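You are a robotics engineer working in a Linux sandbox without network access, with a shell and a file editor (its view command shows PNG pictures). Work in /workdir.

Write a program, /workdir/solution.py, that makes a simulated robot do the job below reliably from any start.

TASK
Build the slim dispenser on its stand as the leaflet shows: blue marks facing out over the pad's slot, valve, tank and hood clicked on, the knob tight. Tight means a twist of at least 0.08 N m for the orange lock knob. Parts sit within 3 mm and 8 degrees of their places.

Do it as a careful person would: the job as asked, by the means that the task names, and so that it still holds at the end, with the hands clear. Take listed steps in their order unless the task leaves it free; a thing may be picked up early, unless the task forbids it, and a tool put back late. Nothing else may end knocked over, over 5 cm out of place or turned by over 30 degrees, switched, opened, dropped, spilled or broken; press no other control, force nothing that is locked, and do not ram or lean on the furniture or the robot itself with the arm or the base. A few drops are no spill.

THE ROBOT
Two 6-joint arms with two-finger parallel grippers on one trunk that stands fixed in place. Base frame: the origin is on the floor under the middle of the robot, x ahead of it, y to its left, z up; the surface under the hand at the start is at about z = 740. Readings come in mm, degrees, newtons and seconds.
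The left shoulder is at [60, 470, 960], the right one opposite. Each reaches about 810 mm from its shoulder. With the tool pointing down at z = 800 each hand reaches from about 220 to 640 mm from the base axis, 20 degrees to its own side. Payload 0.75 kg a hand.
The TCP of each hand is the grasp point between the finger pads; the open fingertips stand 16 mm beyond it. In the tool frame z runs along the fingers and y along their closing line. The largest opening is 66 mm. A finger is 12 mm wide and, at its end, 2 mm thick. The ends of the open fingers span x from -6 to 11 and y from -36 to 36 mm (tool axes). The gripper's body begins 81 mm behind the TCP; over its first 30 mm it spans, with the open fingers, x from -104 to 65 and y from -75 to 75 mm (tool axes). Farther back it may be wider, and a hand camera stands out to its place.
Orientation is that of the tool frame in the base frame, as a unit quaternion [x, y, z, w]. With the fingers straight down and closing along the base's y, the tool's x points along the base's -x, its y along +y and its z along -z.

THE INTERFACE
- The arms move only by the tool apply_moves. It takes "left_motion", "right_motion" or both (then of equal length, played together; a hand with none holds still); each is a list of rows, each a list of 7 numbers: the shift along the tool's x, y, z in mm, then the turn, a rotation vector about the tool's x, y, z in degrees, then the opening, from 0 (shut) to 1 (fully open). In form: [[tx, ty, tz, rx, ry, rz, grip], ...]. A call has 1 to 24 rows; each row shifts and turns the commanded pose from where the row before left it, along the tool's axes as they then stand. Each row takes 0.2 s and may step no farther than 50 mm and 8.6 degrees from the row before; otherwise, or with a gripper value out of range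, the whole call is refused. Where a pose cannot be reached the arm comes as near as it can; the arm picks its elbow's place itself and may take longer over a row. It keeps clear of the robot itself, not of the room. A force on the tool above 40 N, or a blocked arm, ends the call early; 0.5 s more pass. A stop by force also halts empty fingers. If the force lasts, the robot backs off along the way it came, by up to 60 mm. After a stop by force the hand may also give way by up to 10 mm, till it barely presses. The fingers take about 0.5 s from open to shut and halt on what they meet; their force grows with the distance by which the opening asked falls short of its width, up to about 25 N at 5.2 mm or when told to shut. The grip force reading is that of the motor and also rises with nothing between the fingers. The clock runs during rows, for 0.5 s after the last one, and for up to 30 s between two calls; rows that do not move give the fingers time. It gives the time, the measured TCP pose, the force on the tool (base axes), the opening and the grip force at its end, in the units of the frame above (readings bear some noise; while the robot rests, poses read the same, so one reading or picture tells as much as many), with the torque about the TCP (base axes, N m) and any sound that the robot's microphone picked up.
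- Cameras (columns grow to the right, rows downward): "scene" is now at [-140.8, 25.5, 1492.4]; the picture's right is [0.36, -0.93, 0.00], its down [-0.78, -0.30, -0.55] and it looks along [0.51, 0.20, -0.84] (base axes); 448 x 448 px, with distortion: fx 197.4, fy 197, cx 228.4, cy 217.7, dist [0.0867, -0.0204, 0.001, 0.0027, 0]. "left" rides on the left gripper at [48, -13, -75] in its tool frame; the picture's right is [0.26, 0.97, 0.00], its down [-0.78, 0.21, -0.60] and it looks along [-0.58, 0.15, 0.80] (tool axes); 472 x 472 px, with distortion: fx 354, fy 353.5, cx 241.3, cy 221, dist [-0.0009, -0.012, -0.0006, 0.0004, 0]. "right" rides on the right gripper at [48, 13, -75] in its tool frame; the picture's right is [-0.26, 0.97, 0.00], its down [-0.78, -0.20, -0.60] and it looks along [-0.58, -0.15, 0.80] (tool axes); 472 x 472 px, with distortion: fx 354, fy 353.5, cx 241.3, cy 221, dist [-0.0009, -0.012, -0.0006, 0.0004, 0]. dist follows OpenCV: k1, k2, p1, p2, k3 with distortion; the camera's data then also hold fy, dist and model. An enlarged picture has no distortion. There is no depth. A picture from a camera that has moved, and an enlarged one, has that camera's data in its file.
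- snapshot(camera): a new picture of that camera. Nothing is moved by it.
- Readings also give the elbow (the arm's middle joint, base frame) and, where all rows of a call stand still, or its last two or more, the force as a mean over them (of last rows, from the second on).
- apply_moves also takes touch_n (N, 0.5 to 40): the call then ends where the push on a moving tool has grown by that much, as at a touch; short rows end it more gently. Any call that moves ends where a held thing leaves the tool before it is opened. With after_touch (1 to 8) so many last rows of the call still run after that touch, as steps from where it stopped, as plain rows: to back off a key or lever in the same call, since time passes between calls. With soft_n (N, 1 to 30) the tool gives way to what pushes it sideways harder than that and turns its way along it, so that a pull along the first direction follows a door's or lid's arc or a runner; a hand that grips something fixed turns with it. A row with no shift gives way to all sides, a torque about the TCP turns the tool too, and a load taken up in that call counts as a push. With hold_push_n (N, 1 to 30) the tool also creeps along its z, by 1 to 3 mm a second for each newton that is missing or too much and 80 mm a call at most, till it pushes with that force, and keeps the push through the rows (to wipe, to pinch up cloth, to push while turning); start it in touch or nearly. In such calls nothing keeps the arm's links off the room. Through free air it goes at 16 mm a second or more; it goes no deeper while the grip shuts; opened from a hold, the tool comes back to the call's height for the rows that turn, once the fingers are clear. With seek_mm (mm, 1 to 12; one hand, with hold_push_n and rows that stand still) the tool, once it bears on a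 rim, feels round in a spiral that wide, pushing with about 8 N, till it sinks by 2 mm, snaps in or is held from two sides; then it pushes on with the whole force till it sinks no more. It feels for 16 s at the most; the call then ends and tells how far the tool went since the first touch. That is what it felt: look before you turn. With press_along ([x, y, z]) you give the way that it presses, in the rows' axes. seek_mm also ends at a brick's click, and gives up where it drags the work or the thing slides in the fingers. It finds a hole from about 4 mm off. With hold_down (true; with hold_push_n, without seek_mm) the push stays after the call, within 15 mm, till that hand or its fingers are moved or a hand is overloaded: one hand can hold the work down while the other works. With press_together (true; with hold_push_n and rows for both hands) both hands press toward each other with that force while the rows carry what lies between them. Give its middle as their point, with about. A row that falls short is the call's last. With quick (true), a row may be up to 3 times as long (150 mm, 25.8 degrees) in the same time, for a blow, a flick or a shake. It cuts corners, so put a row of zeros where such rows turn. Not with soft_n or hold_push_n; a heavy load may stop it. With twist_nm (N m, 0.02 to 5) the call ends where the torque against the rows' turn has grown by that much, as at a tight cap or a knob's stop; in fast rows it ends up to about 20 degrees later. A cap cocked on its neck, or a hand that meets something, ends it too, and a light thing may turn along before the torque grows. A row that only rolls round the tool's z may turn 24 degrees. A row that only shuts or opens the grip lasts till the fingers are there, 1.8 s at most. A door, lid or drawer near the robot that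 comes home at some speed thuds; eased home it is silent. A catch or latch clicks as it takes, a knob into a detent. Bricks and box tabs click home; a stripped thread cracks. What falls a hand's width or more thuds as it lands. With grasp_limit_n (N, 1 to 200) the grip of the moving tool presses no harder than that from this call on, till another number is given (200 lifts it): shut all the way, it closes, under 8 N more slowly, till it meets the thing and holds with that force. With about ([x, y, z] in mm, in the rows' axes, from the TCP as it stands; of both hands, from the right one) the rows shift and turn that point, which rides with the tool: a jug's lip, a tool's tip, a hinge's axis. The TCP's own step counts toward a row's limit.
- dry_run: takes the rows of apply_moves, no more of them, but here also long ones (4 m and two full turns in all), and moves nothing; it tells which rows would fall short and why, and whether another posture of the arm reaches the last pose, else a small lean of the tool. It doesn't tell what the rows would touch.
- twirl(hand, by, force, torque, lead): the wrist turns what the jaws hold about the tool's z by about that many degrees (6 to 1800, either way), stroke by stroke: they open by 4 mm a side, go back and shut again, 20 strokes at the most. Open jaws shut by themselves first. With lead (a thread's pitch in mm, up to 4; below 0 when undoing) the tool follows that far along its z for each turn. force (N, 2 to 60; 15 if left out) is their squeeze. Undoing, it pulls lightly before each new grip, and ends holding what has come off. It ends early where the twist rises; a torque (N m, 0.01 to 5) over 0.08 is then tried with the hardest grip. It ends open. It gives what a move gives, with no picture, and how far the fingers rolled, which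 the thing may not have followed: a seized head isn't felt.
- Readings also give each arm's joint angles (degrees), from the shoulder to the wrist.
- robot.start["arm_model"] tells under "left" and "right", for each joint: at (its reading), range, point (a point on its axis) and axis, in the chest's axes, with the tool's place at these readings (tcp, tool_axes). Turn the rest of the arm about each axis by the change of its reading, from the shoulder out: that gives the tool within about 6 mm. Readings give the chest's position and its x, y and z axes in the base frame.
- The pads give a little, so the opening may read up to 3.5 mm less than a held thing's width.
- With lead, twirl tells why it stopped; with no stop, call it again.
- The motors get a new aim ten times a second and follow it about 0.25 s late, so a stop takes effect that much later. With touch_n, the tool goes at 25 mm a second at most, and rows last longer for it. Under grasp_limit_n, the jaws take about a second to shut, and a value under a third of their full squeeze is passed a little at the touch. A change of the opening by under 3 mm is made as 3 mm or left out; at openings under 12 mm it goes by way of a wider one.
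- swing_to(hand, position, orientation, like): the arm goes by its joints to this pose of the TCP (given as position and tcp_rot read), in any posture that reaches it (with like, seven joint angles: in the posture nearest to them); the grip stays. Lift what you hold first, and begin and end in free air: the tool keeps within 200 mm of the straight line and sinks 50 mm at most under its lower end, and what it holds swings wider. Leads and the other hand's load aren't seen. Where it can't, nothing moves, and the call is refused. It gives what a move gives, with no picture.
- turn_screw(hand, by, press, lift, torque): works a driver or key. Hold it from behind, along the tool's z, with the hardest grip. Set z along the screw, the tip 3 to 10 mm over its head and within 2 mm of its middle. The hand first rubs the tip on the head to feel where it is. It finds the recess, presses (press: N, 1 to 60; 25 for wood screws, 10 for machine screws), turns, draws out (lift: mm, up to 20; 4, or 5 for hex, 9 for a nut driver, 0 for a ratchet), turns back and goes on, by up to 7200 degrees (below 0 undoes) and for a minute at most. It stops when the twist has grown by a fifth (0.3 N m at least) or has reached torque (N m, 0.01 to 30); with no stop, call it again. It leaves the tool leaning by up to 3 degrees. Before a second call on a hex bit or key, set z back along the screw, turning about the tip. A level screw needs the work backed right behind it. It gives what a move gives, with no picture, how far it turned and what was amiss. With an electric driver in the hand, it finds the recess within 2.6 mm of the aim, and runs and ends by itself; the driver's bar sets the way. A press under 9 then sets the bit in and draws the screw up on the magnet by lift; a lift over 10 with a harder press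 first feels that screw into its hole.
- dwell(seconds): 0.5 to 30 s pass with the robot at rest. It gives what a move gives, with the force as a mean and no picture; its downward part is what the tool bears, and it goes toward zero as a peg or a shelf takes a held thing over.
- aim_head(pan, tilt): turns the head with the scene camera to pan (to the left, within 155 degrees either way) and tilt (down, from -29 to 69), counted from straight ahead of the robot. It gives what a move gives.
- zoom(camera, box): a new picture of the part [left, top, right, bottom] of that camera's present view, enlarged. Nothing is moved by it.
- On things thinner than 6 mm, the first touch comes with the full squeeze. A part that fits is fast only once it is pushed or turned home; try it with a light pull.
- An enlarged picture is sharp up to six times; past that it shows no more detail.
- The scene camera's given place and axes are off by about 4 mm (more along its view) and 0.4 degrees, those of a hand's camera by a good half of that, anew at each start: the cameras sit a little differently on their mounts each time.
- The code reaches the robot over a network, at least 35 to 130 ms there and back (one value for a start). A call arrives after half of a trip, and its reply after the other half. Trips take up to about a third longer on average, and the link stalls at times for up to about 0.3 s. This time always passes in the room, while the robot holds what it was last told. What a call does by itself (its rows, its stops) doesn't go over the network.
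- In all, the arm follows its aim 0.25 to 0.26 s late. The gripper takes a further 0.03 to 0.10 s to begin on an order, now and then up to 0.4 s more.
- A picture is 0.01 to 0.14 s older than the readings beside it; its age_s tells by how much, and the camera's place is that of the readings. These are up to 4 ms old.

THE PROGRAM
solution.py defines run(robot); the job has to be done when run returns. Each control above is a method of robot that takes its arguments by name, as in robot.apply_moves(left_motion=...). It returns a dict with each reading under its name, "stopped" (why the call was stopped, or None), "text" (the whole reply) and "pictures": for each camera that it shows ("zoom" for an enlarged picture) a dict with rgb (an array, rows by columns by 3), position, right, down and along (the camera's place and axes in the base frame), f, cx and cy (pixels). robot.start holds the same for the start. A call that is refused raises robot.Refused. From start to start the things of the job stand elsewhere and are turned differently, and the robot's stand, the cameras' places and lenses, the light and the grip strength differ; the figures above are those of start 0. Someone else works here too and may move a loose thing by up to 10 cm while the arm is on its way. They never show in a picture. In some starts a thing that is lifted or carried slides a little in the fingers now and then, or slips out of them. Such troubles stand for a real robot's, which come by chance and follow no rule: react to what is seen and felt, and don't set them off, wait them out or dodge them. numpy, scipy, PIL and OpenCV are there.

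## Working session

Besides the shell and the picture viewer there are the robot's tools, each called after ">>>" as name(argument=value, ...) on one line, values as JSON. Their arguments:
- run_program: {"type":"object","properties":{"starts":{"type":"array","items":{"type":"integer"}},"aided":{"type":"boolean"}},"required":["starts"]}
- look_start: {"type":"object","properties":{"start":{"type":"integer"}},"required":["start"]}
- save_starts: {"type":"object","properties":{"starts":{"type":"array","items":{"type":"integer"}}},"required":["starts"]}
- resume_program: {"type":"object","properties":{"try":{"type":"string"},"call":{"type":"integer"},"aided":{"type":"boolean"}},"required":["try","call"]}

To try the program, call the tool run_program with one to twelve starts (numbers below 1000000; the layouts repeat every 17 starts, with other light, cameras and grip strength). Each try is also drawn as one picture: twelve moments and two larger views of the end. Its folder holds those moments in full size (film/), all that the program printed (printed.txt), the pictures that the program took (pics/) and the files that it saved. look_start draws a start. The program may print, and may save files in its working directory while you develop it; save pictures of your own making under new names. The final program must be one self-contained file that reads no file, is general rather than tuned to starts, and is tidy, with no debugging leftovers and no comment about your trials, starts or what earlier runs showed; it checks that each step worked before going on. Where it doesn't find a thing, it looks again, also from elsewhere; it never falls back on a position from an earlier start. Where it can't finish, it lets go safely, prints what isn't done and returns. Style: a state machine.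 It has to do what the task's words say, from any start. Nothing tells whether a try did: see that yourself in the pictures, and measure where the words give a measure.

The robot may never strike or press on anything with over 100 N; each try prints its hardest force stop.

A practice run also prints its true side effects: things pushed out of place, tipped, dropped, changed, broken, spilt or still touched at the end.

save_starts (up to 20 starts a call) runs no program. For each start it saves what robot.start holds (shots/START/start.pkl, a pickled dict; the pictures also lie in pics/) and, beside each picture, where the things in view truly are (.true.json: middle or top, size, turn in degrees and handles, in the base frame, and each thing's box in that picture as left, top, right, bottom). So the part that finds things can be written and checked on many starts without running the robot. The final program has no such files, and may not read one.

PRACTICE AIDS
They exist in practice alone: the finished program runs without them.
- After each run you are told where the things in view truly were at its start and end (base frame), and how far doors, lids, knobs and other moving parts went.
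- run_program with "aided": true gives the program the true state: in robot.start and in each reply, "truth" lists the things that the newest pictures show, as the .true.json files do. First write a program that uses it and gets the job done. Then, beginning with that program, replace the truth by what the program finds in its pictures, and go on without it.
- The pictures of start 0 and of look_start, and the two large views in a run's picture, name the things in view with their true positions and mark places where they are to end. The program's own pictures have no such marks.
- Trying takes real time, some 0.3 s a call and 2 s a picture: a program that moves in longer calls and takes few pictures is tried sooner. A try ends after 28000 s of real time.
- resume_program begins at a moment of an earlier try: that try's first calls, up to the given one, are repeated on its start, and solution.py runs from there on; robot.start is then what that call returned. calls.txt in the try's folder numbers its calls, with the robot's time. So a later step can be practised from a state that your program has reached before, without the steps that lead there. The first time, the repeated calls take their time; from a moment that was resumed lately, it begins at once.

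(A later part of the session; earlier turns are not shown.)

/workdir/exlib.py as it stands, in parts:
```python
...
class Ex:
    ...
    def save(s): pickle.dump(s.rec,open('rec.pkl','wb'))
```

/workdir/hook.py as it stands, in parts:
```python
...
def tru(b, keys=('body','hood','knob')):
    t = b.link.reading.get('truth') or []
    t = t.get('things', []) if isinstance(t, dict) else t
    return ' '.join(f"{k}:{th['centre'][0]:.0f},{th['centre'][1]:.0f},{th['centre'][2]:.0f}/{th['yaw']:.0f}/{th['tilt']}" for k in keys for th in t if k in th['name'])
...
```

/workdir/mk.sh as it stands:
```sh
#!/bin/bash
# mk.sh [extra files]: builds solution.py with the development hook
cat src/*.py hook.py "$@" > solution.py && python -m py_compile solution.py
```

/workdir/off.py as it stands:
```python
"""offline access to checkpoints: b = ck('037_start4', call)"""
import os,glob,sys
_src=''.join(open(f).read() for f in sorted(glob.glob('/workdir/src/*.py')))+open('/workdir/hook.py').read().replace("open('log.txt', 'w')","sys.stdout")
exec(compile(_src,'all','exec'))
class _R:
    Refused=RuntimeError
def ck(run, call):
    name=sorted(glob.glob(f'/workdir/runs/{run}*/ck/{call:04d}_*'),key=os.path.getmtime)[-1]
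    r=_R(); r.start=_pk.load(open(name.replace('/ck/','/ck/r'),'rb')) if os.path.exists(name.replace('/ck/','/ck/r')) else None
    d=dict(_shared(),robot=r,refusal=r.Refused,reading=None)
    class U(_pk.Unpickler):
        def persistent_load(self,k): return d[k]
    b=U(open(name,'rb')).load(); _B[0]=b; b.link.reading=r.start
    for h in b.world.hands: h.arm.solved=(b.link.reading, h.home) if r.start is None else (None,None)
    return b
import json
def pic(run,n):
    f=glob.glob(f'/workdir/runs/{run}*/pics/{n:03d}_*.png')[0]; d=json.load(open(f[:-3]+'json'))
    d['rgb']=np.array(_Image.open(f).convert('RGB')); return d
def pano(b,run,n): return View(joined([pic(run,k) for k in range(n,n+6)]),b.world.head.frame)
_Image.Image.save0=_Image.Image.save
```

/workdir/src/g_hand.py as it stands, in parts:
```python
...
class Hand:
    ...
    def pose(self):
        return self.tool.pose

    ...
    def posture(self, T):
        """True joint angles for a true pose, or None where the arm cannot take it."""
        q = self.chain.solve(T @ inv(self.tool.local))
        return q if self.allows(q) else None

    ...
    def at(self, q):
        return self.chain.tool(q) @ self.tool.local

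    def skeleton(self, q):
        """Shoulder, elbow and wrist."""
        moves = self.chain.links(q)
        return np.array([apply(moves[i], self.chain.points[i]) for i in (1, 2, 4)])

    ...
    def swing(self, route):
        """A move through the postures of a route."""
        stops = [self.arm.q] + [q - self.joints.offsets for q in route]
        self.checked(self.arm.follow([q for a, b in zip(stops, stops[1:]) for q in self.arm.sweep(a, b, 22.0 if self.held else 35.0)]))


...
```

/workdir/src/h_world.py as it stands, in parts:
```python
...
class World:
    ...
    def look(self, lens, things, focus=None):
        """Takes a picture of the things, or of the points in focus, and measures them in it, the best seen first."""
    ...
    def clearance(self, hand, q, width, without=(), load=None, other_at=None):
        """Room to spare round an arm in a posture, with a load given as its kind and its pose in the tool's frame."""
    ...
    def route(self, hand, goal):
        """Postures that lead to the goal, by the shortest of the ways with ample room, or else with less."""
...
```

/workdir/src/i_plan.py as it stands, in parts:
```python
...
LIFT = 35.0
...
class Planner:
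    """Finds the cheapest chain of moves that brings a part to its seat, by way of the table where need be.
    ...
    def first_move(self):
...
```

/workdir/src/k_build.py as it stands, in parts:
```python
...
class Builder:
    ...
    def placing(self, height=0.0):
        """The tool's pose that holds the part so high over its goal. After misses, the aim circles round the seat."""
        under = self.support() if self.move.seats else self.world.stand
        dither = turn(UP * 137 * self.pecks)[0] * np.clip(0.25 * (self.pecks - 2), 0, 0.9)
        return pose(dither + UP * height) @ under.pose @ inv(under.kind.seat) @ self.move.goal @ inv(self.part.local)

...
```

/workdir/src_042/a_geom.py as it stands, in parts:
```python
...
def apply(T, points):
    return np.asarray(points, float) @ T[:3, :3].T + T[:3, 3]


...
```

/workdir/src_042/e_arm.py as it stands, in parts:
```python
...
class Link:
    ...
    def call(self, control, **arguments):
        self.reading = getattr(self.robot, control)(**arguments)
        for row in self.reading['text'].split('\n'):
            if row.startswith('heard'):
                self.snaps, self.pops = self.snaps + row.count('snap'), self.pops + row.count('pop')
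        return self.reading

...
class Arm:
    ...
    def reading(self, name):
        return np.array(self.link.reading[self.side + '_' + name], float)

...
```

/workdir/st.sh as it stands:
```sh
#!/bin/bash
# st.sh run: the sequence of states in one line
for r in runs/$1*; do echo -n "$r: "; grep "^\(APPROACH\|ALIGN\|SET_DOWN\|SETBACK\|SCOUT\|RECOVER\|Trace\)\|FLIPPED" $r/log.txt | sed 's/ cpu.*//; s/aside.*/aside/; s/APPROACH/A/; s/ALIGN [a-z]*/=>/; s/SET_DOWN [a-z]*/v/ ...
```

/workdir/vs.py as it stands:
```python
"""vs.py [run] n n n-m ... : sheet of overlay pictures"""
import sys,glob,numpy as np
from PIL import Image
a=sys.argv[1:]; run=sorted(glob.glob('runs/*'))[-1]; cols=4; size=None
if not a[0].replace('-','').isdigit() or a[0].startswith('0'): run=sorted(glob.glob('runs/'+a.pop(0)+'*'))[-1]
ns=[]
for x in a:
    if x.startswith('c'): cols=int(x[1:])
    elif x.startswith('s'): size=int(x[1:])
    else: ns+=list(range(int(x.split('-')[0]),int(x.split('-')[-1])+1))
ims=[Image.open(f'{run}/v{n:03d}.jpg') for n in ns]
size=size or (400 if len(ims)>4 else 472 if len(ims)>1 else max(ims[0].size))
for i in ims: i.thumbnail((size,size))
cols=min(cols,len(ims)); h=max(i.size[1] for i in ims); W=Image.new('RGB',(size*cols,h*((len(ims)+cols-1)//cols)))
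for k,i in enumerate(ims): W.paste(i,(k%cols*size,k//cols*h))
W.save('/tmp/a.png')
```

>>> run_program(starts=[57,58,59,60,61,62,63,64,65,66,67,68], aided=true)

```text
start 57: the program ran to its end; ended at 1174 s after 830 calls; force stops 0; side effects: none; picture: runs/058_start57/film.png
truly, at the start (base frame, mm): white nozzle middle [253.0, 210.0, 760.0], turned -94.0 degrees; blue pump middle [325.0, -100.0, 784.0], turned -90.0 degrees; grey push pad middle [435.0, -55.0, 775.0], turned -90.0 degrees; yellow strainer middle [500.0, 15.0, 758.0], turned 102.0 degrees; red valve middle [325.0, -150.0, 776.0], turned -90.0 degrees; dispenser tank body middle [282.0, 368.0, 768.0], turned 73.0 degrees; tank hood middle [336.0, 216.0, 757.0], turned -122.0 degrees; orange lock knob middle [321.0, 37.0, 747.0], turned -151.0 degrees; dispenser leaflet middle [639.0, 90.0, 873.0], turned -90.0 degrees; blue cartridge middle [400.0, 570.0, 772.0], turned -90.0 degrees
truly, at the end (base frame, mm): grey push pad middle [379.0, 90.0, 807.0], turned -90.0 degrees; dispenser tank body middle [420.0, 90.0, 852.0], turned -91.0 degrees; tank hood middle [420.0, 90.0, 935.0], turned 89.0 degrees; orange lock knob middle [420.0, 90.0, 950.0], turned -158.0 degrees; blue cartridge middle [400.0, 570.0, 772.0], turned -90.0 degrees; chrome push cap middle [440.0, 740.0, 861.0], turned -90.0 degrees
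truly, parts that move: light switch rocker turns from -7 (shut) to 7 (open) degrees: 7 at the start, 7 to 7 on the way, 7 at the end
The dispenser is built.
snaps 6 pops 3 unheard 0 twists [0.1, 0.12, 0.15, 0.18] strokes 16 4
SETBACKS | slid tank 0.74>0.86 2mm | carry:the tank slipped out | verify:the hood is not on its seat

start 58: the program ran to its end; ended at 1064 s after 802 calls; force stops 0; side effects: none; picture: runs/058_start58/film.png
truly, at the start (base frame, mm): white nozzle middle [455.0, -85.0, 760.0], turned 122.0 degrees; blue pump middle [375.0, -50.0, 784.0], turned -90.0 degrees; grey push pad middle [485.0, -5.0, 775.0], turned -90.0 degrees; yellow strainer middle [508.0, 449.0, 758.0], turned -174.0 degrees; red valve middle [375.0, -100.0, 776.0], turned -90.0 degrees; dispenser tank body middle [367.0, 116.0, 768.0], turned -81.0 degrees; tank hood middle [349.0, 324.0, 757.0], turned -92.0 degrees; orange lock knob middle [290.0, 260.0, 747.0], turned -54.0 degrees; dispenser leaflet middle [657.0, 171.0, 873.0], turned -92.0 degrees
truly, at the end (base frame, mm): grey push pad middle [426.0, 140.0, 808.0], turned -90.0 degrees; dispenser tank body middle [470.0, 140.0, 852.0], turned -90.0 degrees; tank hood middle [470.0, 140.0, 935.0], turned 90.0 degrees; orange lock knob middle [470.0, 140.0, 950.0], turned 91.0 degrees; blue cartridge middle [450.0, 620.0, 772.0], turned -90.0 degrees; chrome push cap middle [490.0, 790.0, 861.0], turned -90.0 degrees
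truly, parts that move: light switch rocker turns from -7 (shut) to 7 (open) degrees: 7 at the start, 7 to 7 on the way, 7 at the end
The dispenser is built.
snaps 5 pops 2 unheard 0 twists [0.1, 0.12, 0.15, 0.17] strokes 16 4
SETBACKS | grasp:the fingers missed the tank | grasp:the fingers missed the tank

start 59: the program ran to its end; ended at 1361 s after 1131 calls; force stops 1, the hardest at 40 N; side effects: none; picture: runs/058_start59/film.png
truly, at the start (base frame, mm): white nozzle middle [282.0, -152.0, 760.0], turned -146.0 degrees; blue pump middle [325.0, -100.0, 784.0], turned -90.0 degrees; grey push pad middle [435.0, -55.0, 775.0], turned -90.0 degrees; yellow strainer middle [302.0, 195.0, 758.0], turned 159.0 degrees; red valve middle [325.0, -150.0, 776.0], turned -90.0 degrees; dispenser tank body middle [292.0, 76.0, 768.0], turned -15.0 degrees; tank hood middle [461.0, 192.0, 757.0], turned -180.0 degrees; orange lock knob middle [400.0, 227.0, 747.0], turned -161.0 degrees; dispenser leaflet middle [628.0, 104.0, 873.0], turned -88.0 degrees
truly, at the end (base frame, mm): grey push pad middle [379.0, 90.0, 807.0], turned -90.0 degrees; yellow strainer middle [419.0, 90.0, 919.0], turned 104.0 degrees; dispenser tank body middle [420.0, 90.0, 852.0], turned -90.0 degrees; tank hood middle [420.0, 90.0, 935.0], turned -89.0 degrees; orange lock knob middle [400.0, 227.0, 747.0], turned -161.0 degrees; blue cartridge middle [400.0, 570.0, 772.0], turned -90.0 degrees; chrome push cap middle [440.0, 740.0, 861.0], turned -90.0 degrees
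truly, parts that move: light switch rocker turns from -7 (shut) to 7 (open) degrees: 7 at the start, 7 to 7 on the way, 7 at the end
Not fitted: knob; the knob is nowhere to be seen.
snaps 4 pops 1 unheard 0 twists [] strokes 0 0
SETBACKS | press:the hood is not on its seat | press:the left arm was stopped: stopped in row 4 (left hand): the  | slid hood 0.62>0.72 0mm | scout:the knob is nowhere to be seen | scout:the knob is nowhere to be seen | scout:the knob is nowhere to be seen | scout:the knob is nowhere to be seen | scout:the knob is nowhere to be seen | scout:the knob is nowhere to be seen | scout:the knob is nowhere to be seen | scout:the knob is nowhere to be seen | scout:the knob is nowhere to be seen | scout:the knob is nowhere to be seen

start 60: the program ran to its end; ended at 601 s after 549 calls; force stops 0; side effects: none; picture: runs/058_start60/film.png
truly, at the start (base frame, mm): white nozzle middle [439.0, -43.0, 760.0], turned -172.0 degrees; blue pump middle [375.0, -150.0, 784.0], turned -90.0 degrees; grey push pad middle [485.0, -105.0, 775.0], turned -90.0 degrees; yellow strainer middle [313.0, -133.0, 758.0], turned -160.0 degrees; red valve middle [375.0, -200.0, 776.0], turned -90.0 degrees; dispenser tank body middle [320.0, 21.0, 768.0], turned -67.0 degrees; tank hood middle [427.0, 176.0, 757.0], turned 107.0 degrees; orange lock knob middle [347.0, 181.0, 747.0], turned 20.0 degrees; dispenser leaflet middle [654.0, -47.0, 873.0], turned -88.0 degrees
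truly, at the end (base frame, mm): white nozzle middle [470.0, 41.0, 782.0], turned 176.0 degrees; grey push pad middle [429.0, 41.0, 807.0], turned -90.0 degrees; yellow strainer middle [313.0, -133.0, 758.0], turned -160.0 degrees; dispenser tank body middle [470.0, 40.0, 852.0], turned -89.0 degrees; tank hood middle [427.0, 176.0, 757.0], turned 107.0 degrees; orange lock knob middle [347.0, 181.0, 747.0], turned 20.0 degrees; blue cartridge middle [450.0, 520.0, 772.0], turned -90.0 degrees; chrome push cap middle [490.0, 690.0, 861.0], turned -90.0 degrees
truly, parts that move: light switch rocker turns from -7 (shut) to 7 (open) degrees: 7 at the start, 7 to 7 on the way, 7 at the end
Not fitted: pad, strainer, hood, knob; no hand can get at the top of the pad.
snaps 3 pops 1 unheard 0 twists [] strokes 0 0
SETBACKS | approach:the tank is not where it was | press:no hand can get at the top of the pad | press:no hand can get at the top of the pad | press:no hand can get at the top of the pad | press:no hand can get at the top of the pad | press:no hand can get at the top of the pad | press:no hand can get at the top of the pad | press:no hand can get at the top of the pad | press:no hand can get at the top of the pad | press:no hand can get at the top of the pad | press:no hand can get at the top of the pad

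start 61: the program ran to its end; ended at 1211 s after 871 calls; force stops 0; side effects: none; picture: runs/058_start61/film.png
truly, at the start (base frame, mm): white nozzle middle [342.0, -18.0, 749.0], turned -72.0 degrees; blue pump middle [325.0, -200.0, 784.0], turned -90.0 degrees; grey push pad middle [435.0, -155.0, 775.0], turned -90.0 degrees; yellow strainer middle [303.0, -1.0, 758.0], turned -166.0 degrees; red valve middle [325.0, -250.0, 776.0], turned -90.0 degrees; dispenser tank body middle [429.0, 86.0, 768.0], turned 3.0 degrees; tank hood middle [327.0, 317.0, 757.0], turned -164.0 degrees; orange lock knob middle [320.0, 105.0, 747.0], turned 150.0 degrees; dispenser leaflet middle [621.0, -13.0, 873.0], turned -90.0 degrees; blue cartridge middle [400.0, 470.0, 772.0], turned -90.0 degrees
truly, at the end (base frame, mm): white nozzle middle [420.0, -10.0, 782.0], turned 106.0 degrees; grey push pad middle [379.0, -9.0, 807.0], turned -90.0 degrees; yellow strainer middle [419.0, -11.0, 919.0], turned -89.0 degrees; dispenser tank body middle [420.0, -10.0, 852.0], turned -91.0 degrees; tank hood middle [420.0, -10.0, 935.0], turned -91.0 degrees; orange lock knob middle [420.0, -10.0, 950.0], turned -78.0 degrees; chrome push cap middle [440.0, 640.0, 861.0], turned -90.0 degrees; blue cartridge middle [400.0, 470.0, 772.0], turned -90.0 degrees; push tap leaflet middle [638.0, 640.0, 873.0], turned -90.0 degrees
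truly, parts that move: light switch rocker turns from -7 (shut) to 7 (open) degrees: 7 at the start, 7 to 7 on the way, 7 at the end
The dispenser is built.
snaps 5 pops 2 unheard 0 twists [0.12, 0.1, 0.12, 0.16, 0.18] strokes 21 5
SETBACKS | carry:the tank faces the wrong way

start 62: the program ran to its end; ended at 1185 s after 1326 calls; force stops 0; side effects: none; picture: runs/058_start62/film.png
truly, at the start (base frame, mm): white nozzle middle [545.0, -143.0, 760.0], turned 88.0 degrees; blue pump middle [375.0, -250.0, 784.0], turned -90.0 degrees; grey push pad middle [485.0, -205.0, 775.0], turned -90.0 degrees; yellow strainer middle [405.0, -155.0, 758.0], turned -65.0 degrees; red valve middle [375.0, -300.0, 776.0], turned -90.0 degrees; dispenser tank body middle [341.0, 50.0, 768.0], turned -78.0 degrees; tank hood middle [573.0, 224.0, 757.0], turned 52.0 degrees; orange lock knob middle [477.0, 91.0, 747.0], turned -106.0 degrees; dispenser leaflet middle [689.0, -60.0, 873.0], turned -90.0 degrees; blue cartridge middle [450.0, 420.0, 772.0], turned -90.0 degrees
truly, at the end (base frame, mm): grey push pad middle [429.0, -60.0, 807.0], turned -90.0 degrees; dispenser tank body middle [470.0, -60.0, 852.0], turned -90.0 degrees; tank hood middle [470.0, -60.0, 935.0], turned 90.0 degrees; orange lock knob middle [300.0, -42.0, 747.0], turned -72.0 degrees; chrome push cap middle [490.0, 590.0, 861.0], turned -90.0 degrees; blue cartridge middle [450.0, 420.0, 772.0], turned -90.0 degrees
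truly, parts that move: light switch rocker turns from -7 (shut) to 7 (open) degrees: 7 at the start, 7 to 7 on the way, 7 at the end
Not fitted: knob; the knob does not go in.
snaps 5 pops 2 unheard 0 twists [] strokes 0 0
SETBACKS | slid pad 0.41>0.90 2mm | carry:the knob slipped out | insert:the knob does not go in | insert:the knob does not go in | insert:the knob does not go in | insert:the knob does not go in | insert:the knob does not go in | slid knob 0.45>0.69 0mm | insert:the knob does not go in | insert:the knob does not go in | insert:the knob does not go in | insert:the knob does not go in

start 63: the program ran to its end; ended at 299 s after 232 calls; force stops 10, the hardest at 64 N; side effects: none; picture: runs/058_start63/film.png
truly, at the start (base frame, mm): white nozzle middle [385.0, 29.0, 760.0], turned -54.0 degrees; blue pump middle [375.0, -100.0, 784.0], turned -90.0 degrees; grey push pad middle [485.0, -55.0, 775.0], turned -90.0 degrees; yellow strainer middle [293.0, 82.0, 758.0], turned -106.0 degrees; red valve middle [375.0, -150.0, 776.0], turned -90.0 degrees; dispenser tank body middle [467.0, 187.0, 768.0], turned 12.0 degrees; tank hood middle [325.0, 230.0, 757.0], turned -51.0 degrees; orange lock knob middle [448.0, 282.0, 747.0], turned -150.0 degrees; dispenser leaflet middle [695.0, 79.0, 873.0], turned -89.0 degrees
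truly, at the end (base frame, mm): white nozzle middle [470.0, 90.0, 782.0], turned -44.0 degrees; blue pump middle [470.0, 90.0, 812.0], turned -55.0 degrees; grey push pad middle [485.0, -55.0, 775.0], turned -90.0 degrees; yellow strainer middle [293.0, 82.0, 758.0], turned -106.0 degrees; red valve middle [470.0, 90.0, 832.0], turned -141.0 degrees; dispenser tank body middle [390.0, 378.0, 768.0], turned -115.0 degrees; tank hood middle [325.0, 230.0, 757.0], turned -51.0 degrees; orange lock knob middle [456.0, 349.0, 747.0], turned 169.0 degrees; blue cartridge middle [450.0, 570.0, 772.0], turned -90.0 degrees; chrome push cap middle [490.0, 740.0, 861.0], turned -90.0 degrees
Not fitted: tank, pad, strainer, hood, knob; the left arm was stopped: stopped in row 4 (left hand): the force on the tool passed its limit at 50 N (the readings are from after the stop); the commanded pose is now the measured one.
snaps 1 pops 0 unheard 0 twists [] strokes 0 0
SETBACKS | carry:the left arm was stopped: stopped in row 11 (left hand): the | carry:the left arm was stopped: stopped in row 6 (left hand): the  | carry:the left arm was stopped: stopped in row 4 (left hand): the  | carry:the left arm was stopped: stopped in row 4 (left hand): the  | carry:the left arm was stopped: stopped in row 4 (left hand): the  | carry:the left arm was stopped: stopped in row 4 (left hand): the  | carry:the left arm was stopped: stopped in row 5 (left hand): the  | carry:the left arm was stopped: stopped in row 4 (left hand): the  | carry:the left arm was stopped: stopped in row 4 (left hand): the  | carry:the left arm was stopped: stopped in row 4 (left hand): the

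start 64: the program ran to its end; ended at 1105 s after 797 calls; force stops 0; side effects: none; picture: runs/058_start64/film.png
truly, at the start (base frame, mm): white nozzle middle [401.0, 98.0, 760.0], turned 37.0 degrees; blue pump middle [375.0, -250.0, 784.0], turned -90.0 degrees; grey push pad middle [485.0, -205.0, 775.0], turned -90.0 degrees; yellow strainer middle [327.0, 112.0, 758.0], turned 143.0 degrees; red valve middle [375.0, -300.0, 776.0], turned -90.0 degrees; dispenser tank body middle [509.0, 171.0, 768.0], turned -54.0 degrees; tank hood middle [324.0, 209.0, 757.0], turned 133.0 degrees; orange lock knob middle [496.0, 45.0, 747.0], turned 81.0 degrees
truly, at the end (base frame, mm): white nozzle middle [470.0, -60.0, 782.0], turned -9.0 degrees; grey push pad middle [429.0, -60.0, 807.0], turned -90.0 degrees; yellow strainer middle [470.0, -60.0, 919.0], turned 72.0 degrees; dispenser tank body middle [470.0, -60.0, 852.0], turned -91.0 degrees; tank hood middle [470.0, -60.0, 935.0], turned 90.0 degrees; orange lock knob middle [470.0, -60.0, 950.0], turned 106.0 degrees; chrome push cap middle [490.0, 590.0, 861.0], turned -90.0 degrees; blue cartridge middle [450.0, 420.0, 772.0], turned -90.0 degrees
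truly, parts that move: light switch rocker turns from -7 (shut) to 7 (open) degrees: 7 at the start, 7 to 7 on the way, 7 at the end
The dispenser is built.
snaps 4 pops 1 unheard 0 twists [0.12, 0.15, 0.17] strokes 19 3

start 65: the program ran to its end; ended at 1460 s after 1268 calls; force stops 0; side effects: none; picture: runs/058_start65/film.png
truly, at the start (base frame, mm): white nozzle middle [383.0, 85.0, 760.0], turned -67.0 degrees; blue pump middle [375.0, -150.0, 784.0], turned -90.0 degrees; grey push pad middle [485.0, -105.0, 775.0], turned -90.0 degrees; yellow strainer middle [376.0, 188.0, 758.0], turned 66.0 degrees; red valve middle [375.0, -200.0, 776.0], turned -90.0 degrees; dispenser tank body middle [501.0, 142.0, 768.0], turned 159.0 degrees; tank hood middle [426.0, 355.0, 757.0], turned 118.0 degrees; orange lock knob middle [480.0, 260.0, 747.0], turned 73.0 degrees; dispenser leaflet middle [689.0, 40.0, 873.0], turned -90.0 degrees; blue cartridge middle [450.0, 520.0, 772.0], turned -90.0 degrees
truly, at the end (base frame, mm): white nozzle middle [471.0, 40.0, 782.0], turned -124.0 degrees; grey push pad middle [428.0, 40.0, 807.0], turned -91.0 degrees; yellow strainer middle [469.0, 40.0, 919.0], turned 23.0 degrees; dispenser tank body middle [470.0, 40.0, 852.0], turned -90.0 degrees; tank hood middle [470.0, 40.0, 935.0], turned 90.0 degrees; orange lock knob middle [470.0, 40.0, 950.0], turned -44.0 degrees; blue cartridge middle [450.0, 520.0, 772.0], turned -90.0 degrees; chrome push cap middle [490.0, 690.0, 861.0], turned -90.0 degrees
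truly, parts that move: light switch rocker turns from -7 (shut) to 7 (open) degrees: 7 at the start, 7 to 7 on the way, 7 at the end
The dispenser is built.
snaps 5 pops 2 unheard 0 twists [0.13, 0.1, 0.19, 0.19] strokes 23 4
SETBACKS | slid tank 0.76>0.91 2mm | press:no hand can get at the top of the pad | press:no hand can get at the top of the pad | press:no hand can get at the top of the pad | press:no hand can get at the top of the pad | insert:the hood does not go in | insert:the hood does not go in

start 66: the program ran to its end; ended at 1051 s after 734 calls; force stops 0; side effects: none; picture: runs/058_start66/film.png
truly, at the start (base frame, mm): white nozzle middle [420.0, -96.0, 760.0], turned 105.0 degrees; blue pump middle [375.0, -150.0, 784.0], turned -90.0 degrees; grey push pad middle [485.0, -105.0, 775.0], turned -90.0 degrees; yellow strainer middle [370.0, 196.0, 758.0], turned -91.0 degrees; red valve middle [375.0, -200.0, 776.0], turned -90.0 degrees; dispenser tank body middle [332.0, 41.0, 768.0], turned 60.0 degrees; tank hood middle [663.0, 275.0, 757.0], turned 18.0 degrees; orange lock knob middle [453.0, 245.0, 747.0], turned -69.0 degrees; dispenser leaflet middle [668.0, -1.0, 873.0], turned -86.0 degrees
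truly, at the end (base frame, mm): grey push pad middle [429.0, 40.0, 807.0], turned -91.0 degrees; yellow strainer middle [470.0, 40.0, 919.0], turned -157.0 degrees; dispenser tank body middle [470.0, 40.0, 852.0], turned -91.0 degrees; tank hood middle [470.0, 40.0, 935.0], turned 90.0 degrees; orange lock knob middle [470.0, 40.0, 950.0], turned -171.0 degrees; blue cartridge middle [450.0, 520.0, 772.0], turned -90.0 degrees; chrome push cap middle [490.0, 690.0, 861.0], turned -90.0 degrees
truly, parts that move: light switch rocker turns from -7 (shut) to 7 (open) degrees: 7 at the start, 7 to 7 on the way, 7 at the end
The dispenser is built.
snaps 4 pops 1 unheard 0 twists [0.14, 0.14, 0.17] strokes 23 3

start 67: the program ran to its end; ended at 1132 s after 840 calls; force stops 0; side effects: none; picture: runs/058_start67/film.png
truly, at the start (base frame, mm): white nozzle middle [315.0, -231.0, 760.0], turned -178.0 degrees; blue pump middle [375.0, -150.0, 784.0], turned -90.0 degrees; grey push pad middle [485.0, -105.0, 775.0], turned -90.0 degrees; yellow strainer middle [386.0, 269.0, 758.0], turned 108.0 degrees; red valve middle [375.0, -200.0, 776.0], turned -90.0 degrees; dispenser tank body middle [341.0, 92.0, 768.0], turned -71.0 degrees; tank hood middle [587.0, 337.0, 757.0], turned 4.0 degrees; orange lock knob middle [448.0, 133.0, 747.0], turned 141.0 degrees; dispenser leaflet middle [659.0, 33.0, 873.0], turned -98.0 degrees; blue cartridge middle [450.0, 520.0, 772.0], turned -90.0 degrees
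truly, at the end (base frame, mm): grey push pad middle [429.0, 40.0, 807.0], turned -91.0 degrees; yellow strainer middle [471.0, 40.0, 919.0], turned -5.0 degrees; dispenser tank body middle [470.0, 40.0, 852.0], turned -91.0 degrees; tank hood middle [470.0, 40.0, 935.0], turned 89.0 degrees; orange lock knob middle [470.0, 40.0, 950.0], turned -164.0 degrees; blue cartridge middle [450.0, 520.0, 772.0], turned -90.0 degrees; chrome push cap middle [490.0, 690.0, 861.0], turned -90.0 degrees
truly, parts that move: light switch rocker turns from -7 (shut) to 7 (open) degrees: 7 at the start, 7 to 7 on the way, 7 at the end
The dispenser is built.
snaps 5 pops 2 unheard 0 twists [0.12, 0.13, 0.13, 0.17, 0.19] strokes 22 5
SETBACKS | insert:the nozzle does not go in | slid hood 0.43>0.76 5mm

start 68: the program ran to its end; ended at 1186 s after 905 calls; force stops 0; side effects: none; picture: runs/058_start68/film.png
truly, at the start (base frame, mm): white nozzle middle [514.0, 60.0, 760.0], turned 84.0 degrees; blue pump middle [325.0, -100.0, 784.0], turned -90.0 degrees; grey push pad middle [435.0, -55.0, 775.0], turned -90.0 degrees; yellow strainer middle [294.0, 137.0, 758.0], turned -11.0 degrees; red valve middle [325.0, -150.0, 776.0], turned -90.0 degrees; dispenser tank body middle [354.0, 383.0, 768.0], turned -151.0 degrees; tank hood middle [438.0, 263.0, 757.0], turned 47.0 degrees; orange lock knob middle [500.0, 157.0, 747.0], turned 177.0 degrees; dispenser leaflet middle [639.0, 90.0, 873.0], turned -90.0 degrees
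truly, at the end (base frame, mm): white nozzle middle [421.0, 90.0, 782.0], turned 18.0 degrees; grey push pad middle [378.0, 90.0, 807.0], turned -91.0 degrees; yellow strainer middle [419.0, 90.0, 919.0], turned 28.0 degrees; dispenser tank body middle [420.0, 90.0, 852.0], turned -91.0 degrees; tank hood middle [420.0, 90.0, 935.0], turned -92.0 degrees; orange lock knob middle [420.0, 90.0, 950.0], turned -98.0 degrees; blue cartridge middle [400.0, 570.0, 772.0], turned -90.0 degrees; chrome push cap middle [440.0, 740.0, 861.0], turned -90.0 degrees
truly, parts that move: light switch rocker turns from -7 (shut) to 7 (open) degrees: 7 at the start, 7 to 7 on the way, 7 at the end
The dispenser is built.
snaps 5 pops 2 unheard 0 twists [0.11, 0.13, 0.14, 0.2, 0.19] strokes 16 5
SETBACKS | grasp:the nozzle is not where it was | lift:the nozzle slipped out | press:no hand can get at the top of the pad | press:no hand can get at the top of the pad | press:no hand can get at the top of the pad | press:no hand can get at the top of the pad | carry:the strainer slipped out
```

```bash
cd /workdir && ./st.sh 058_start63 | cut -c1-900; grep -n "SETBACK" runs/058_start63/log.txt | head -2; n=$(grep -n "SETBACK" runs/058_start63/log.txt | head -1 | cut -d: -f1); sed -n "$((n-14)),$((n+14))p" runs/058_start63/log.txt | cut -c1-200
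```

```text
runs/058_start63: A nozzle L 24 25 0.0;=> L 23.9 25 0.0;A pump L 28 35 0.3;=> L 28.1 36 0.1;A valve R 22 55 1.6;=> R 21.8 55 1.2;A tank L 3 35 13.3 aside;SETBACK the L arm was stopped: stopped in row 11 (left hand): the forc;RECOVER;SETBACK the L arm was stopped: stopped in row 6 (left hand): the force;RECOVER;SETBACK the L arm was stopped: stopped in row 4 (left hand): the force;RECOVER;SETBACK the L arm was stopped: stopped in row 4 (left hand): the force;RECOVER;SETBACK the L arm was stopped: stopped in row 4 (left hand): the force;RECOVER;SETBACK the L arm was stopped: stopped in row 4 (left hand): the force;RECOVER;SETBACK the L arm was stopped: stopped in row 5 (left hand): the force;RECOVER;SETBACK the L arm was stopped: stopped in row 4 (left hand): the force;RECOVER;SETBACK the L arm was stopped: stopped in row 4 (left hand): the force;RECOVER;SETBACK the L arm was stopped: stop
349:SETBACK the left arm was stopped: stopped in row 11 (left hand): the force on the tool passed its limit at 40 N (the readings are from after the stop); the commanded pose is now the measured one
353:SETBACK the left arm was stopped: stopped in row 6 (left hand): the force on the tool passed its limit at 46 N (the readings are from after the stop); the commanded pose is now the measured one
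  t231 l4 at[385.8 212.4 770.4] lag[ 0.3  1.  -4.8  0.   0.4  0.5] F[-1.6  2.   0.7] w21.4    
   TRUE  body(468, 187, 768, 90)
      78 True tank s=0.73 p=0.97 v=0.52 d=[ 0.5  0.1  0.2 -0.  -0.1 -0.2]  at[467.4 185.6 767.8]
  t232 l1 at[388.1 212.9 768.1] lag[-0.1  1.8 -4.5  0.2  0.4  0.4] F[-0.9  1.2  1.6] w21.4    
  t233 l1 at[388.6 213.1 768. ] lag[-0.6  1.6 -4.4  0.2  0.4  0.4] F[-1.8  1.2  3. ] w2.2  {'grasp_limit_n': 200}  
   TRUE  body(470, 187, 768, 90)
      79 True tank s=0.80 p=1.00 v=0.24 d=[ 1.5  0.1  3.7  0.9 -3.   0.5]  at[468.6 185.8 771.5] inhand[-1.3  0.1  0. ] [-0.9 -2.9 -0.2]
LIFT cpu41 #210
  t235 l5 at[387.8 213.1 798. ] lag[ 2.5 -2.4  7.  -0.9 -0.9  0.2] F[-0.3  0.  -3.6] w2.2    
   TRUE  body(470, 187, 798, 90)
      80 True tank s=0.75 p=1.00 v=0.24 d=[ 0.4 -0.6 -0.1 -0.2 -0.  -0.4]  at[468.9 186.1 801.1] inhand[-1.5 -0.1  0.3] [-0.6 -2.9 -0. ]
CARRY cpu42 #212
  t244 l24 at[370.2 167.4 939.2] lag[ -3.1   0.8 -20.1   1.2   1.5  -0.4] F[-7.   7.6 19.8] w2.7    
  t247 l13 at[419.3 136.1 942.2] lag[ -22.    14.6 -139.8    6.3    5.8   -1.1] F[ 0.2 -0.2  0.5] w2.2   stopped in row 11 (left hand): the force on the tool passed its limit at 40 N (the readings are
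SETBACK the left arm was stopped: stopped in row 11 (left hand): the force on the tool passed its limit at 40 N (the readings are from after the stop); the commanded pose is now the measured one
RECOVER cpu45 #214
CARRY cpu45 #214
  t251 l7 at[426.  119.3 931. ] lag[ -31.3   28.5 -126.3    9.5    7.6   -1.9] F[-2.9  1.5  3.9] w2.6   stopped in row 6 (left hand): the force on the tool passed its limit at 46 N (the readings are f
SETBACK the left arm was stopped: stopped in row 6 (left hand): the force on the tool passed its limit at 46 N (the readings are from after the stop); the commanded pose is now the measured one
RECOVER cpu47 #215
CARRY cpu47 #215
  t254 l6 at[428.2 120.3 931.3] lag[ -31.1   30.  -126.6   10.4    7.5   -2.3] F[-2.6  2.2  3.4] w2.2   stopped in row 4 (left hand): the force on the tool passed its limit at 54 N (the readings are f
SETBACK the left arm was stopped: stopped in row 4 (left hand): the force on the tool passed its limit at 54 N (the readings are from after the stop); the commanded pose is now the measured one
RECOVER cpu49 #216
CARRY cpu49 #216
  t258 l6 at[428.8 121.2 931.1] lag[ -34.2   27.  -126.7   10.9    7.4   -3.3] F[-3.   2.   5.8] w2.2   stopped in row 4 (left hand): the force on the tool passed its limit at 64 N (the readings are f
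SETBACK the left arm was stopped: stopped in row 4 (left hand): the force on the tool passed its limit at 64 N (the readings are from after the stop); the commanded pose is now the measured one
RECOVER cpu52 #217
CARRY cpu52 #217
```

View /workdir/runs/058_start63/film.png

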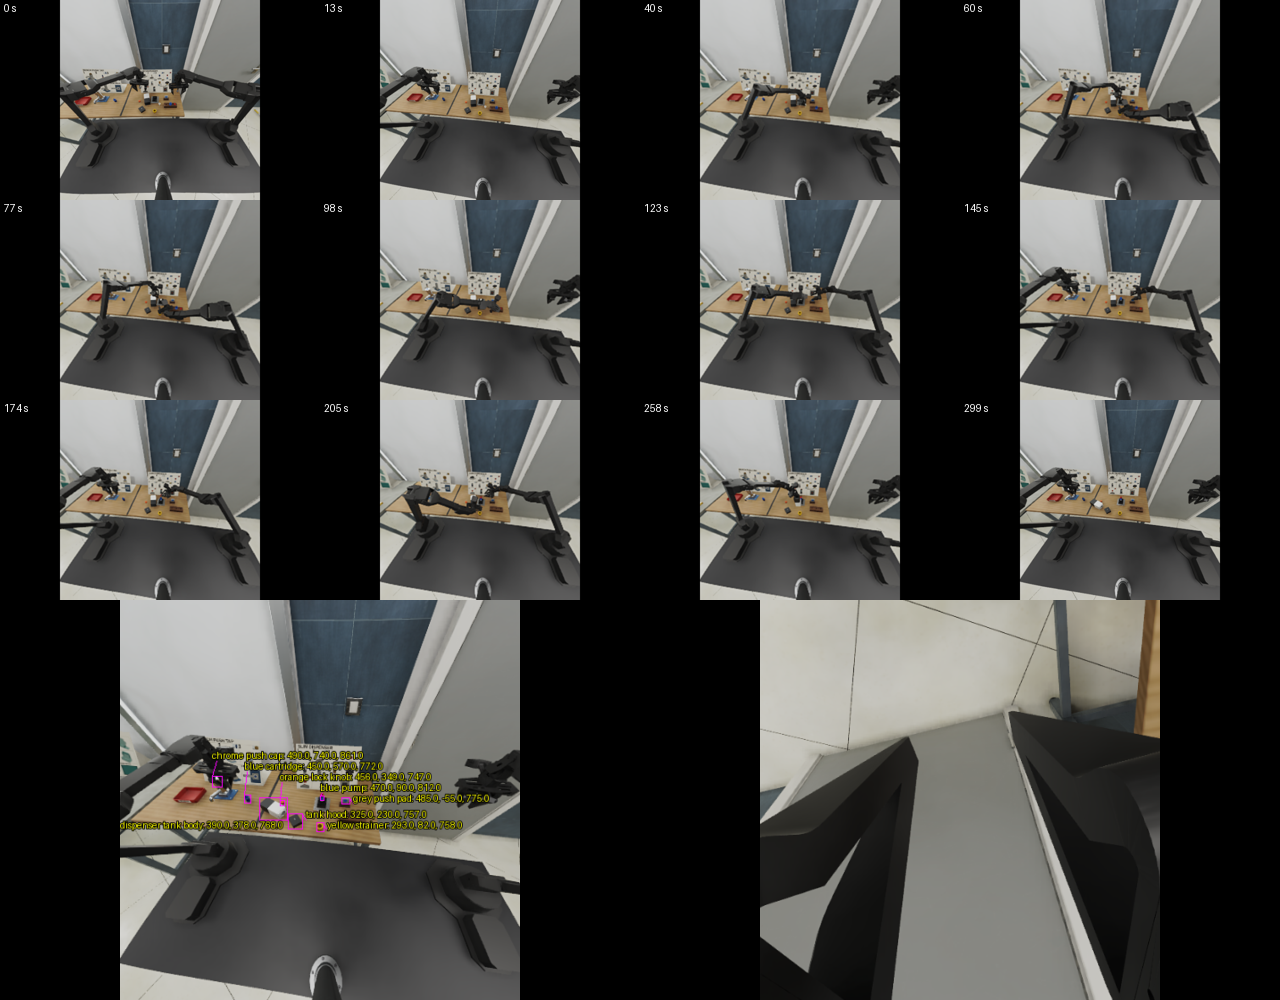

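```bash
cd /workdir && cat > t37.py <<'E'
from off import *
b=ck('058_start63',212); w=b.world; hand=b.hand; part=b.part
mv=Planner(w,part).first_move(); b.move=mv
print('goal',(w.stand.pose@mv.goal).round(1), mv.cost)
T=b.placing(LIFT); print('tool',T.round(2))
r=w.route(hand,hand.posture(T)); last=hand.q
print('start',last.round(0))
for q in r:
    print('stop',q.round(0))
    for s in np.linspace(0,1,7)[1:]:
        p=last+s*(q-last); A=hand.at(p)
        print('   ',A[:3,3].round(0),'z',A[:3,2].round(2),'x',A[:3,0].round(2),'tank',apply(A@part.local,[(0,0,0),(0,0,152)]).round(0).tolist(),round(w.clearance(hand,p,hand.width,[part],(part.kind,part.local))), 'wrist',hand.skeleton(p)[2].round(0))
    last=q
E
python t37.py; ls runs/058_start63/film | head -20
```

```text
goal [[ -1.   -0.   -0.  360.2]
 [  0.   -0.   -1.  144.7]
 [ -0.   -1.   -0.  768. ]
 [  0.    0.    0.    1. ]] 11.040777564218947
tool [[  0.    1.   -0.  392. ]
 [  0.8  -0.   -0.5 145.7]
 [ -0.5  -0.   -0.8 804.7]
 [  0.    0.    0.    1. ]]
start [ 53.  25. 118. -60.  36. 114.]
stop [ 53.   2. 100. -34.  65.  75.]
    [399. 197. 839.] z [ 0.6  0.1 -0.8] x [-0.8 -0.2 -0.6] tank [[407.0, 166.0, 837.0], [555.0, 198.0, 850.0]] 30 wrist [ 283.  173. 1000.]
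    [406. 194. 879.] z [ 0.6  0.1 -0.8] x [-0.8 -0.2 -0.6] tank [[414.0, 163.0, 877.0], [561.0, 197.0, 893.0]] 44 wrist [ 287.  167. 1037.]
    [407. 194. 918.] z [ 0.6  0.1 -0.8] x [-0.8 -0.2 -0.6] tank [[416.0, 163.0, 916.0], [563.0, 198.0, 932.0]] 50 wrist [ 288.  166. 1075.]
    [405. 195. 956.] z [ 0.6  0.1 -0.8] x [-0.8 -0.2 -0.6] tank [[413.0, 164.0, 954.0], [561.0, 199.0, 969.0]] 50 wrist [ 287.  167. 1115.]
    [398. 198. 993.] z [ 0.6  0.1 -0.8] x [-0.8 -0.2 -0.6] tank [[406.0, 167.0, 991.0], [554.0, 201.0, 1003.0]] 50 wrist [ 284.  172. 1155.]
    [ 387.  202. 1030.] z [ 0.6  0.1 -0.8] x [-0.8 -0.2 -0.6] tank [[395.0, 171.0, 1028.0], [543.0, 201.0, 1035.0]] 50 wrist [ 277.  181. 1195.]
stop [ 33.  18. 105.  39.  46. -82.]
    [378. 194. 991.] z [ 0.4  0.  -0.9] x [-0.9  0.2 -0.4] tank [[375.0, 163.0, 985.0], [525.0, 146.0, 962.0]] 50 wrist [ 300.  186. 1174.]
    [371. 184. 959.] z [ 0.3 -0.1 -1. ] x [-0.8  0.5 -0.2] tank [[357.0, 156.0, 955.0], [488.0, 94.0, 910.0]] 43 wrist [ 321.  194. 1152.]
    [367. 173. 935.] z [ 0.1 -0.2 -1. ] x [-0.7  0.7 -0.2] tank [[344.0, 151.0, 934.0], [445.0, 49.0, 882.0]] 18 wrist [ 342.  205. 1131.]
    [368. 162. 918.] z [ 0.  -0.3 -1. ] x [-0.5  0.8 -0.3] tank [[340.0, 146.0, 919.0], [405.0, 16.0, 877.0]] 50 wrist [ 361.  218. 1109.]
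    [376. 152. 905.] z [-0.  -0.4 -0.9] x [-0.2  0.9 -0.4] tank [[345.0, 144.0, 906.0], [376.0, -3.0, 884.0]] 50 wrist [ 379.  233. 1087.]
    [392. 146. 895.] z [-0.  -0.5 -0.8] x [ 0.   0.8 -0.5] tank [[360.0, 144.0, 893.0], [360.0, -8.0, 893.0]] 50 wrist [ 395.  250. 1065.]
stop [ 33.  29. 108.  50.  36. -97.]
    [393. 144. 880.] z [-0.  -0.5 -0.8] x [ 0.   0.8 -0.5] tank [[361.0, 143.0, 879.0], [361.0, -9.0, 880.0]] 50 wrist [ 396.  249. 1050.]
    [393. 143. 865.] z [-0.  -0.5 -0.8] x [ 0.   0.8 -0.5] tank [[361.0, 142.0, 864.0], [361.0, -10.0, 865.0]] 50 wrist [ 397.  249. 1035.]
    [393. 143. 850.] z [-0.  -0.5 -0.8] x [ 0.   0.8 -0.5] tank [[362.0, 142.0, 849.0], [361.0, -10.0, 850.0]] 40 wrist [ 397.  248. 1020.]
    [393. 143. 835.] z [-0.  -0.5 -0.8] x [ 0.   0.8 -0.5] tank [[361.0, 142.0, 834.0], [361.0, -10.0, 835.0]] 31 wrist [ 397.  249. 1005.]
    [393. 144. 820.] z [-0.  -0.5 -0.8] x [ 0.   0.8 -0.5] tank [[361.0, 143.0, 818.0], [361.0, -9.0, 819.0]] 20 wrist [396. 249. 990.]
    [392. 146. 805.] z [-0.  -0.5 -0.8] x [ 0.   0.8 -0.5] tank [[360.0, 145.0, 803.0], [360.0, -7.0, 803.0]] 13 wrist [395. 250. 975.]
00_0s.png
01_13s.png
02_40s.png
03_60s.png
04_77s.png
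05_98s.png
06_123s.png
07_145s.png
08_174s.png
09_205s.png
10_258s.png
11_299s.png
```

```bash
cd /workdir && python -c "
from PIL import Image
im=Image.open('runs/058_start63/film/10_258s.png'); print(im.size)
w,h=im.size
im.crop((int(w*.4),int(h*.33),int(w*.75),int(h*.62))).resize((900,750),Image.LANCZOS).save('/tmp/b.png')"; grep -n "TRUE\|^[A-Z]\|tank s=" runs/058_start63/log.txt | sed -n '/^349/,$p' | grep -v "RECOVER\|SETBACK" | cut -c1-170 | head -30; python vs.py 058_start63 78-83 c3 s330
```

```text
(640, 400)
351:CARRY cpu45 #214
355:CARRY cpu47 #215
359:CARRY cpu49 #216
363:CARRY cpu52 #217
367:CARRY cpu54 #218
371:CARRY cpu56 #219
375:CARRY cpu58 #220
379:CARRY cpu61 #221
383:CARRY cpu63 #222
387:CARRY cpu65 #223
389:   TRUE  body(402, 390, 790, 111) knob(456, 349, 747, 0, 169)
390:      81 None tank s=0.23 p=1.00 v=0.24 d=[-0.1 -0.2  0.2 -0.8 -1.   0.8] (rematched)  at[396.2 379.2 815.8] inhand[-0. -0. -0.] [ 0.  0. -0.]
392:SET_DOWN tank left 3.7 44 11.2 aside[-42.3 361.   27.9] cpu69 #226
396:RELEASE tank [363.4 -10.  158.3] 1 0 cpu69 #229
399:SURVEY cpu69 #231Traceback (most recent call last):
  File "/workdir/vs.py", line 11, in <module>
    ims=[Image.open(f'{run}/v{n:03d}.jpg') for n in ns]
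         ~~~~~~~~~~^^^^^^^^^^^^^^^^^^^^^^^
    fp = builtins.open(filename, "rb")
FileNotFoundError: [Errno 2] No such file or directory: 'runs/058_start63/v082.jpg'
```

View /tmp/b.png

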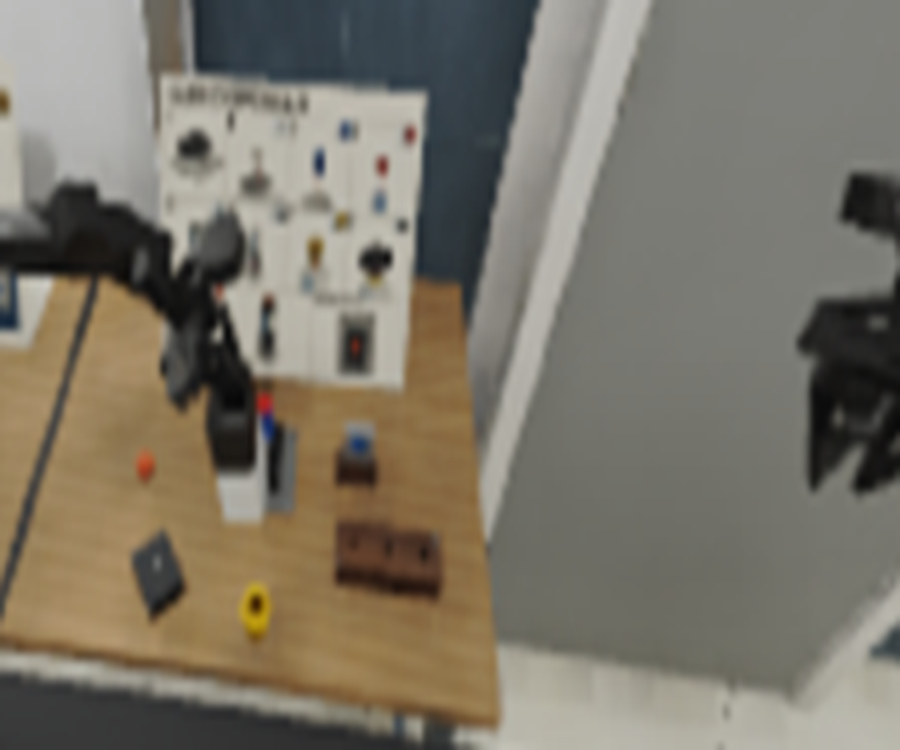

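View /tmp/a.png

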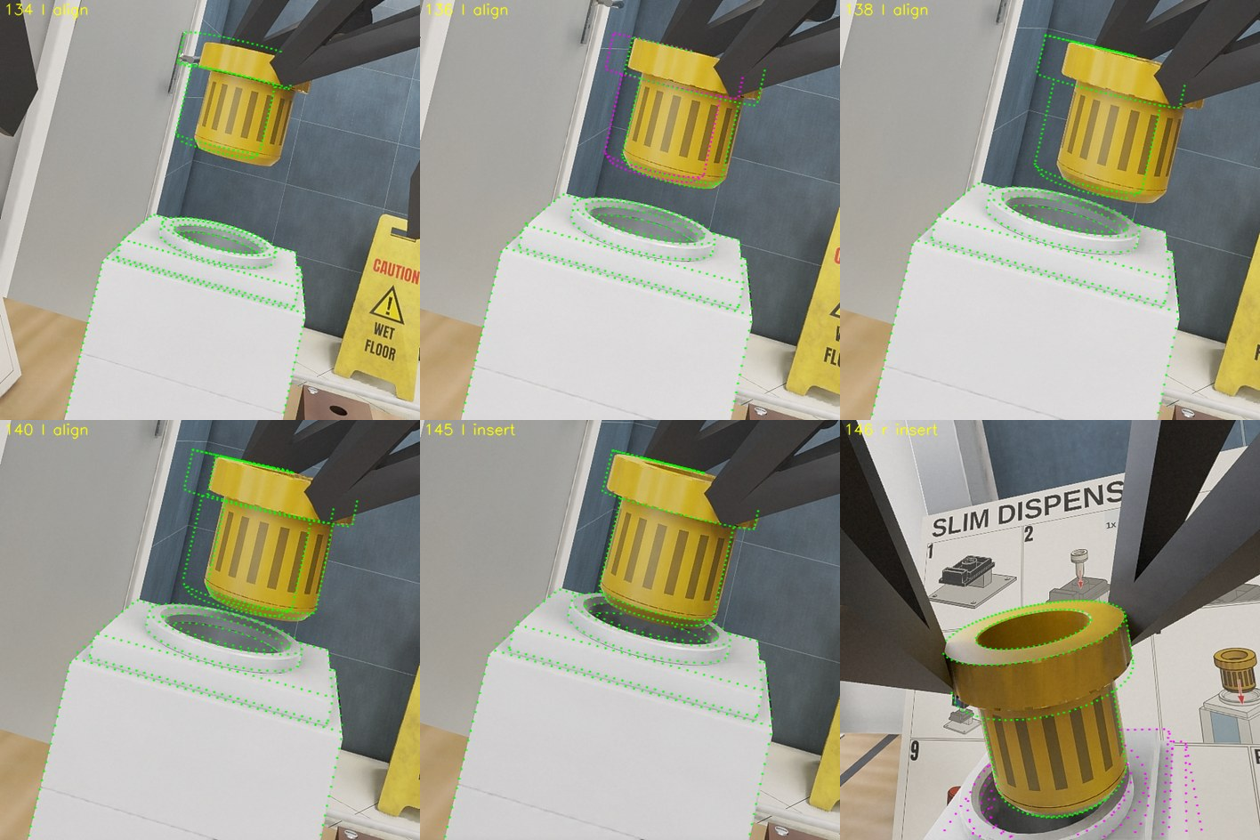

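```bash
cd /workdir && cat > x7.py <<'E'
RESUME=('058_start63',212)
def main(b):
    w=b.world; hand=b.hand; part=b.part; b.now='test'
    b.move=Planner(w,part).first_move()
    r=w.route(hand,hand.posture(b.placing(LIFT))); last=hand.q
    for q,n in zip(r[:2],(2,4)):
        for s in np.linspace(0,1,n+1)[1:]:
            if n==4 and s>0.3: break
            hand.swing([last+s*(q-last)]); w.look(hand.lens,[part]); print(tru(b,('body',)), hand.width, hand.arm.reading('finger_force'))
        last=q
    for k in range(3):
        b.link.call('dwell',seconds=5); w.look(hand.lens,[part]); print(tru(b,('body',)))
E
./mk.sh x7.py
```

```text
(no output)
```

>>> resume_program(try="058_start63", call=212, aided=true)

```text
start 63: the program ran to its end; ended at 265 s after 12 calls; force stops 0; side effects: sd tank is still touched; picture: runs/059_start63/film.png
truly, at the start (base frame, mm): white nozzle middle [385.0, 29.0, 760.0], turned -54.0 degrees; blue pump middle [375.0, -100.0, 784.0], turned -90.0 degrees; grey push pad middle [485.0, -55.0, 775.0], turned -90.0 degrees; yellow strainer middle [293.0, 82.0, 758.0], turned -106.0 degrees; red valve middle [375.0, -150.0, 776.0], turned -90.0 degrees; dispenser tank body middle [467.0, 187.0, 768.0], turned 12.0 degrees; tank hood middle [325.0, 230.0, 757.0], turned -51.0 degrees; orange lock knob middle [448.0, 282.0, 747.0], turned -150.0 degrees; dispenser leaflet middle [695.0, 79.0, 873.0], turned -89.0 degrees
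truly, at the end (base frame, mm): white nozzle middle [470.0, 90.0, 782.0], turned -44.0 degrees; blue pump middle [470.0, 90.0, 812.0], turned -55.0 degrees; grey push pad middle [485.0, -55.0, 775.0], turned -90.0 degrees; yellow strainer middle [293.0, 82.0, 758.0], turned -106.0 degrees; dispenser tank body middle [417.0, 155.0, 894.0], turned -25.0 degrees; tank hood middle [325.0, 230.0, 757.0], turned -51.0 degrees; orange lock knob middle [448.0, 282.0, 747.0], turned -150.0 degrees; dispenser leaflet middle [695.0, 79.0, 873.0], turned -89.0 degrees; blue cartridge middle [450.0, 570.0, 772.0], turned -90.0 degrees
body:488,185,858/10/109 2.2 29.9
body:460,185,970/9/112 2.2 29.9
body:417,155,897/-25/128 2.2 29.9
body:417,155,896/-25/128
body:417,154,895/-25/128
body:417,155,894/-25/129
snaps 1 pops 0 unheard 0 twists [] strokes 0 0
```

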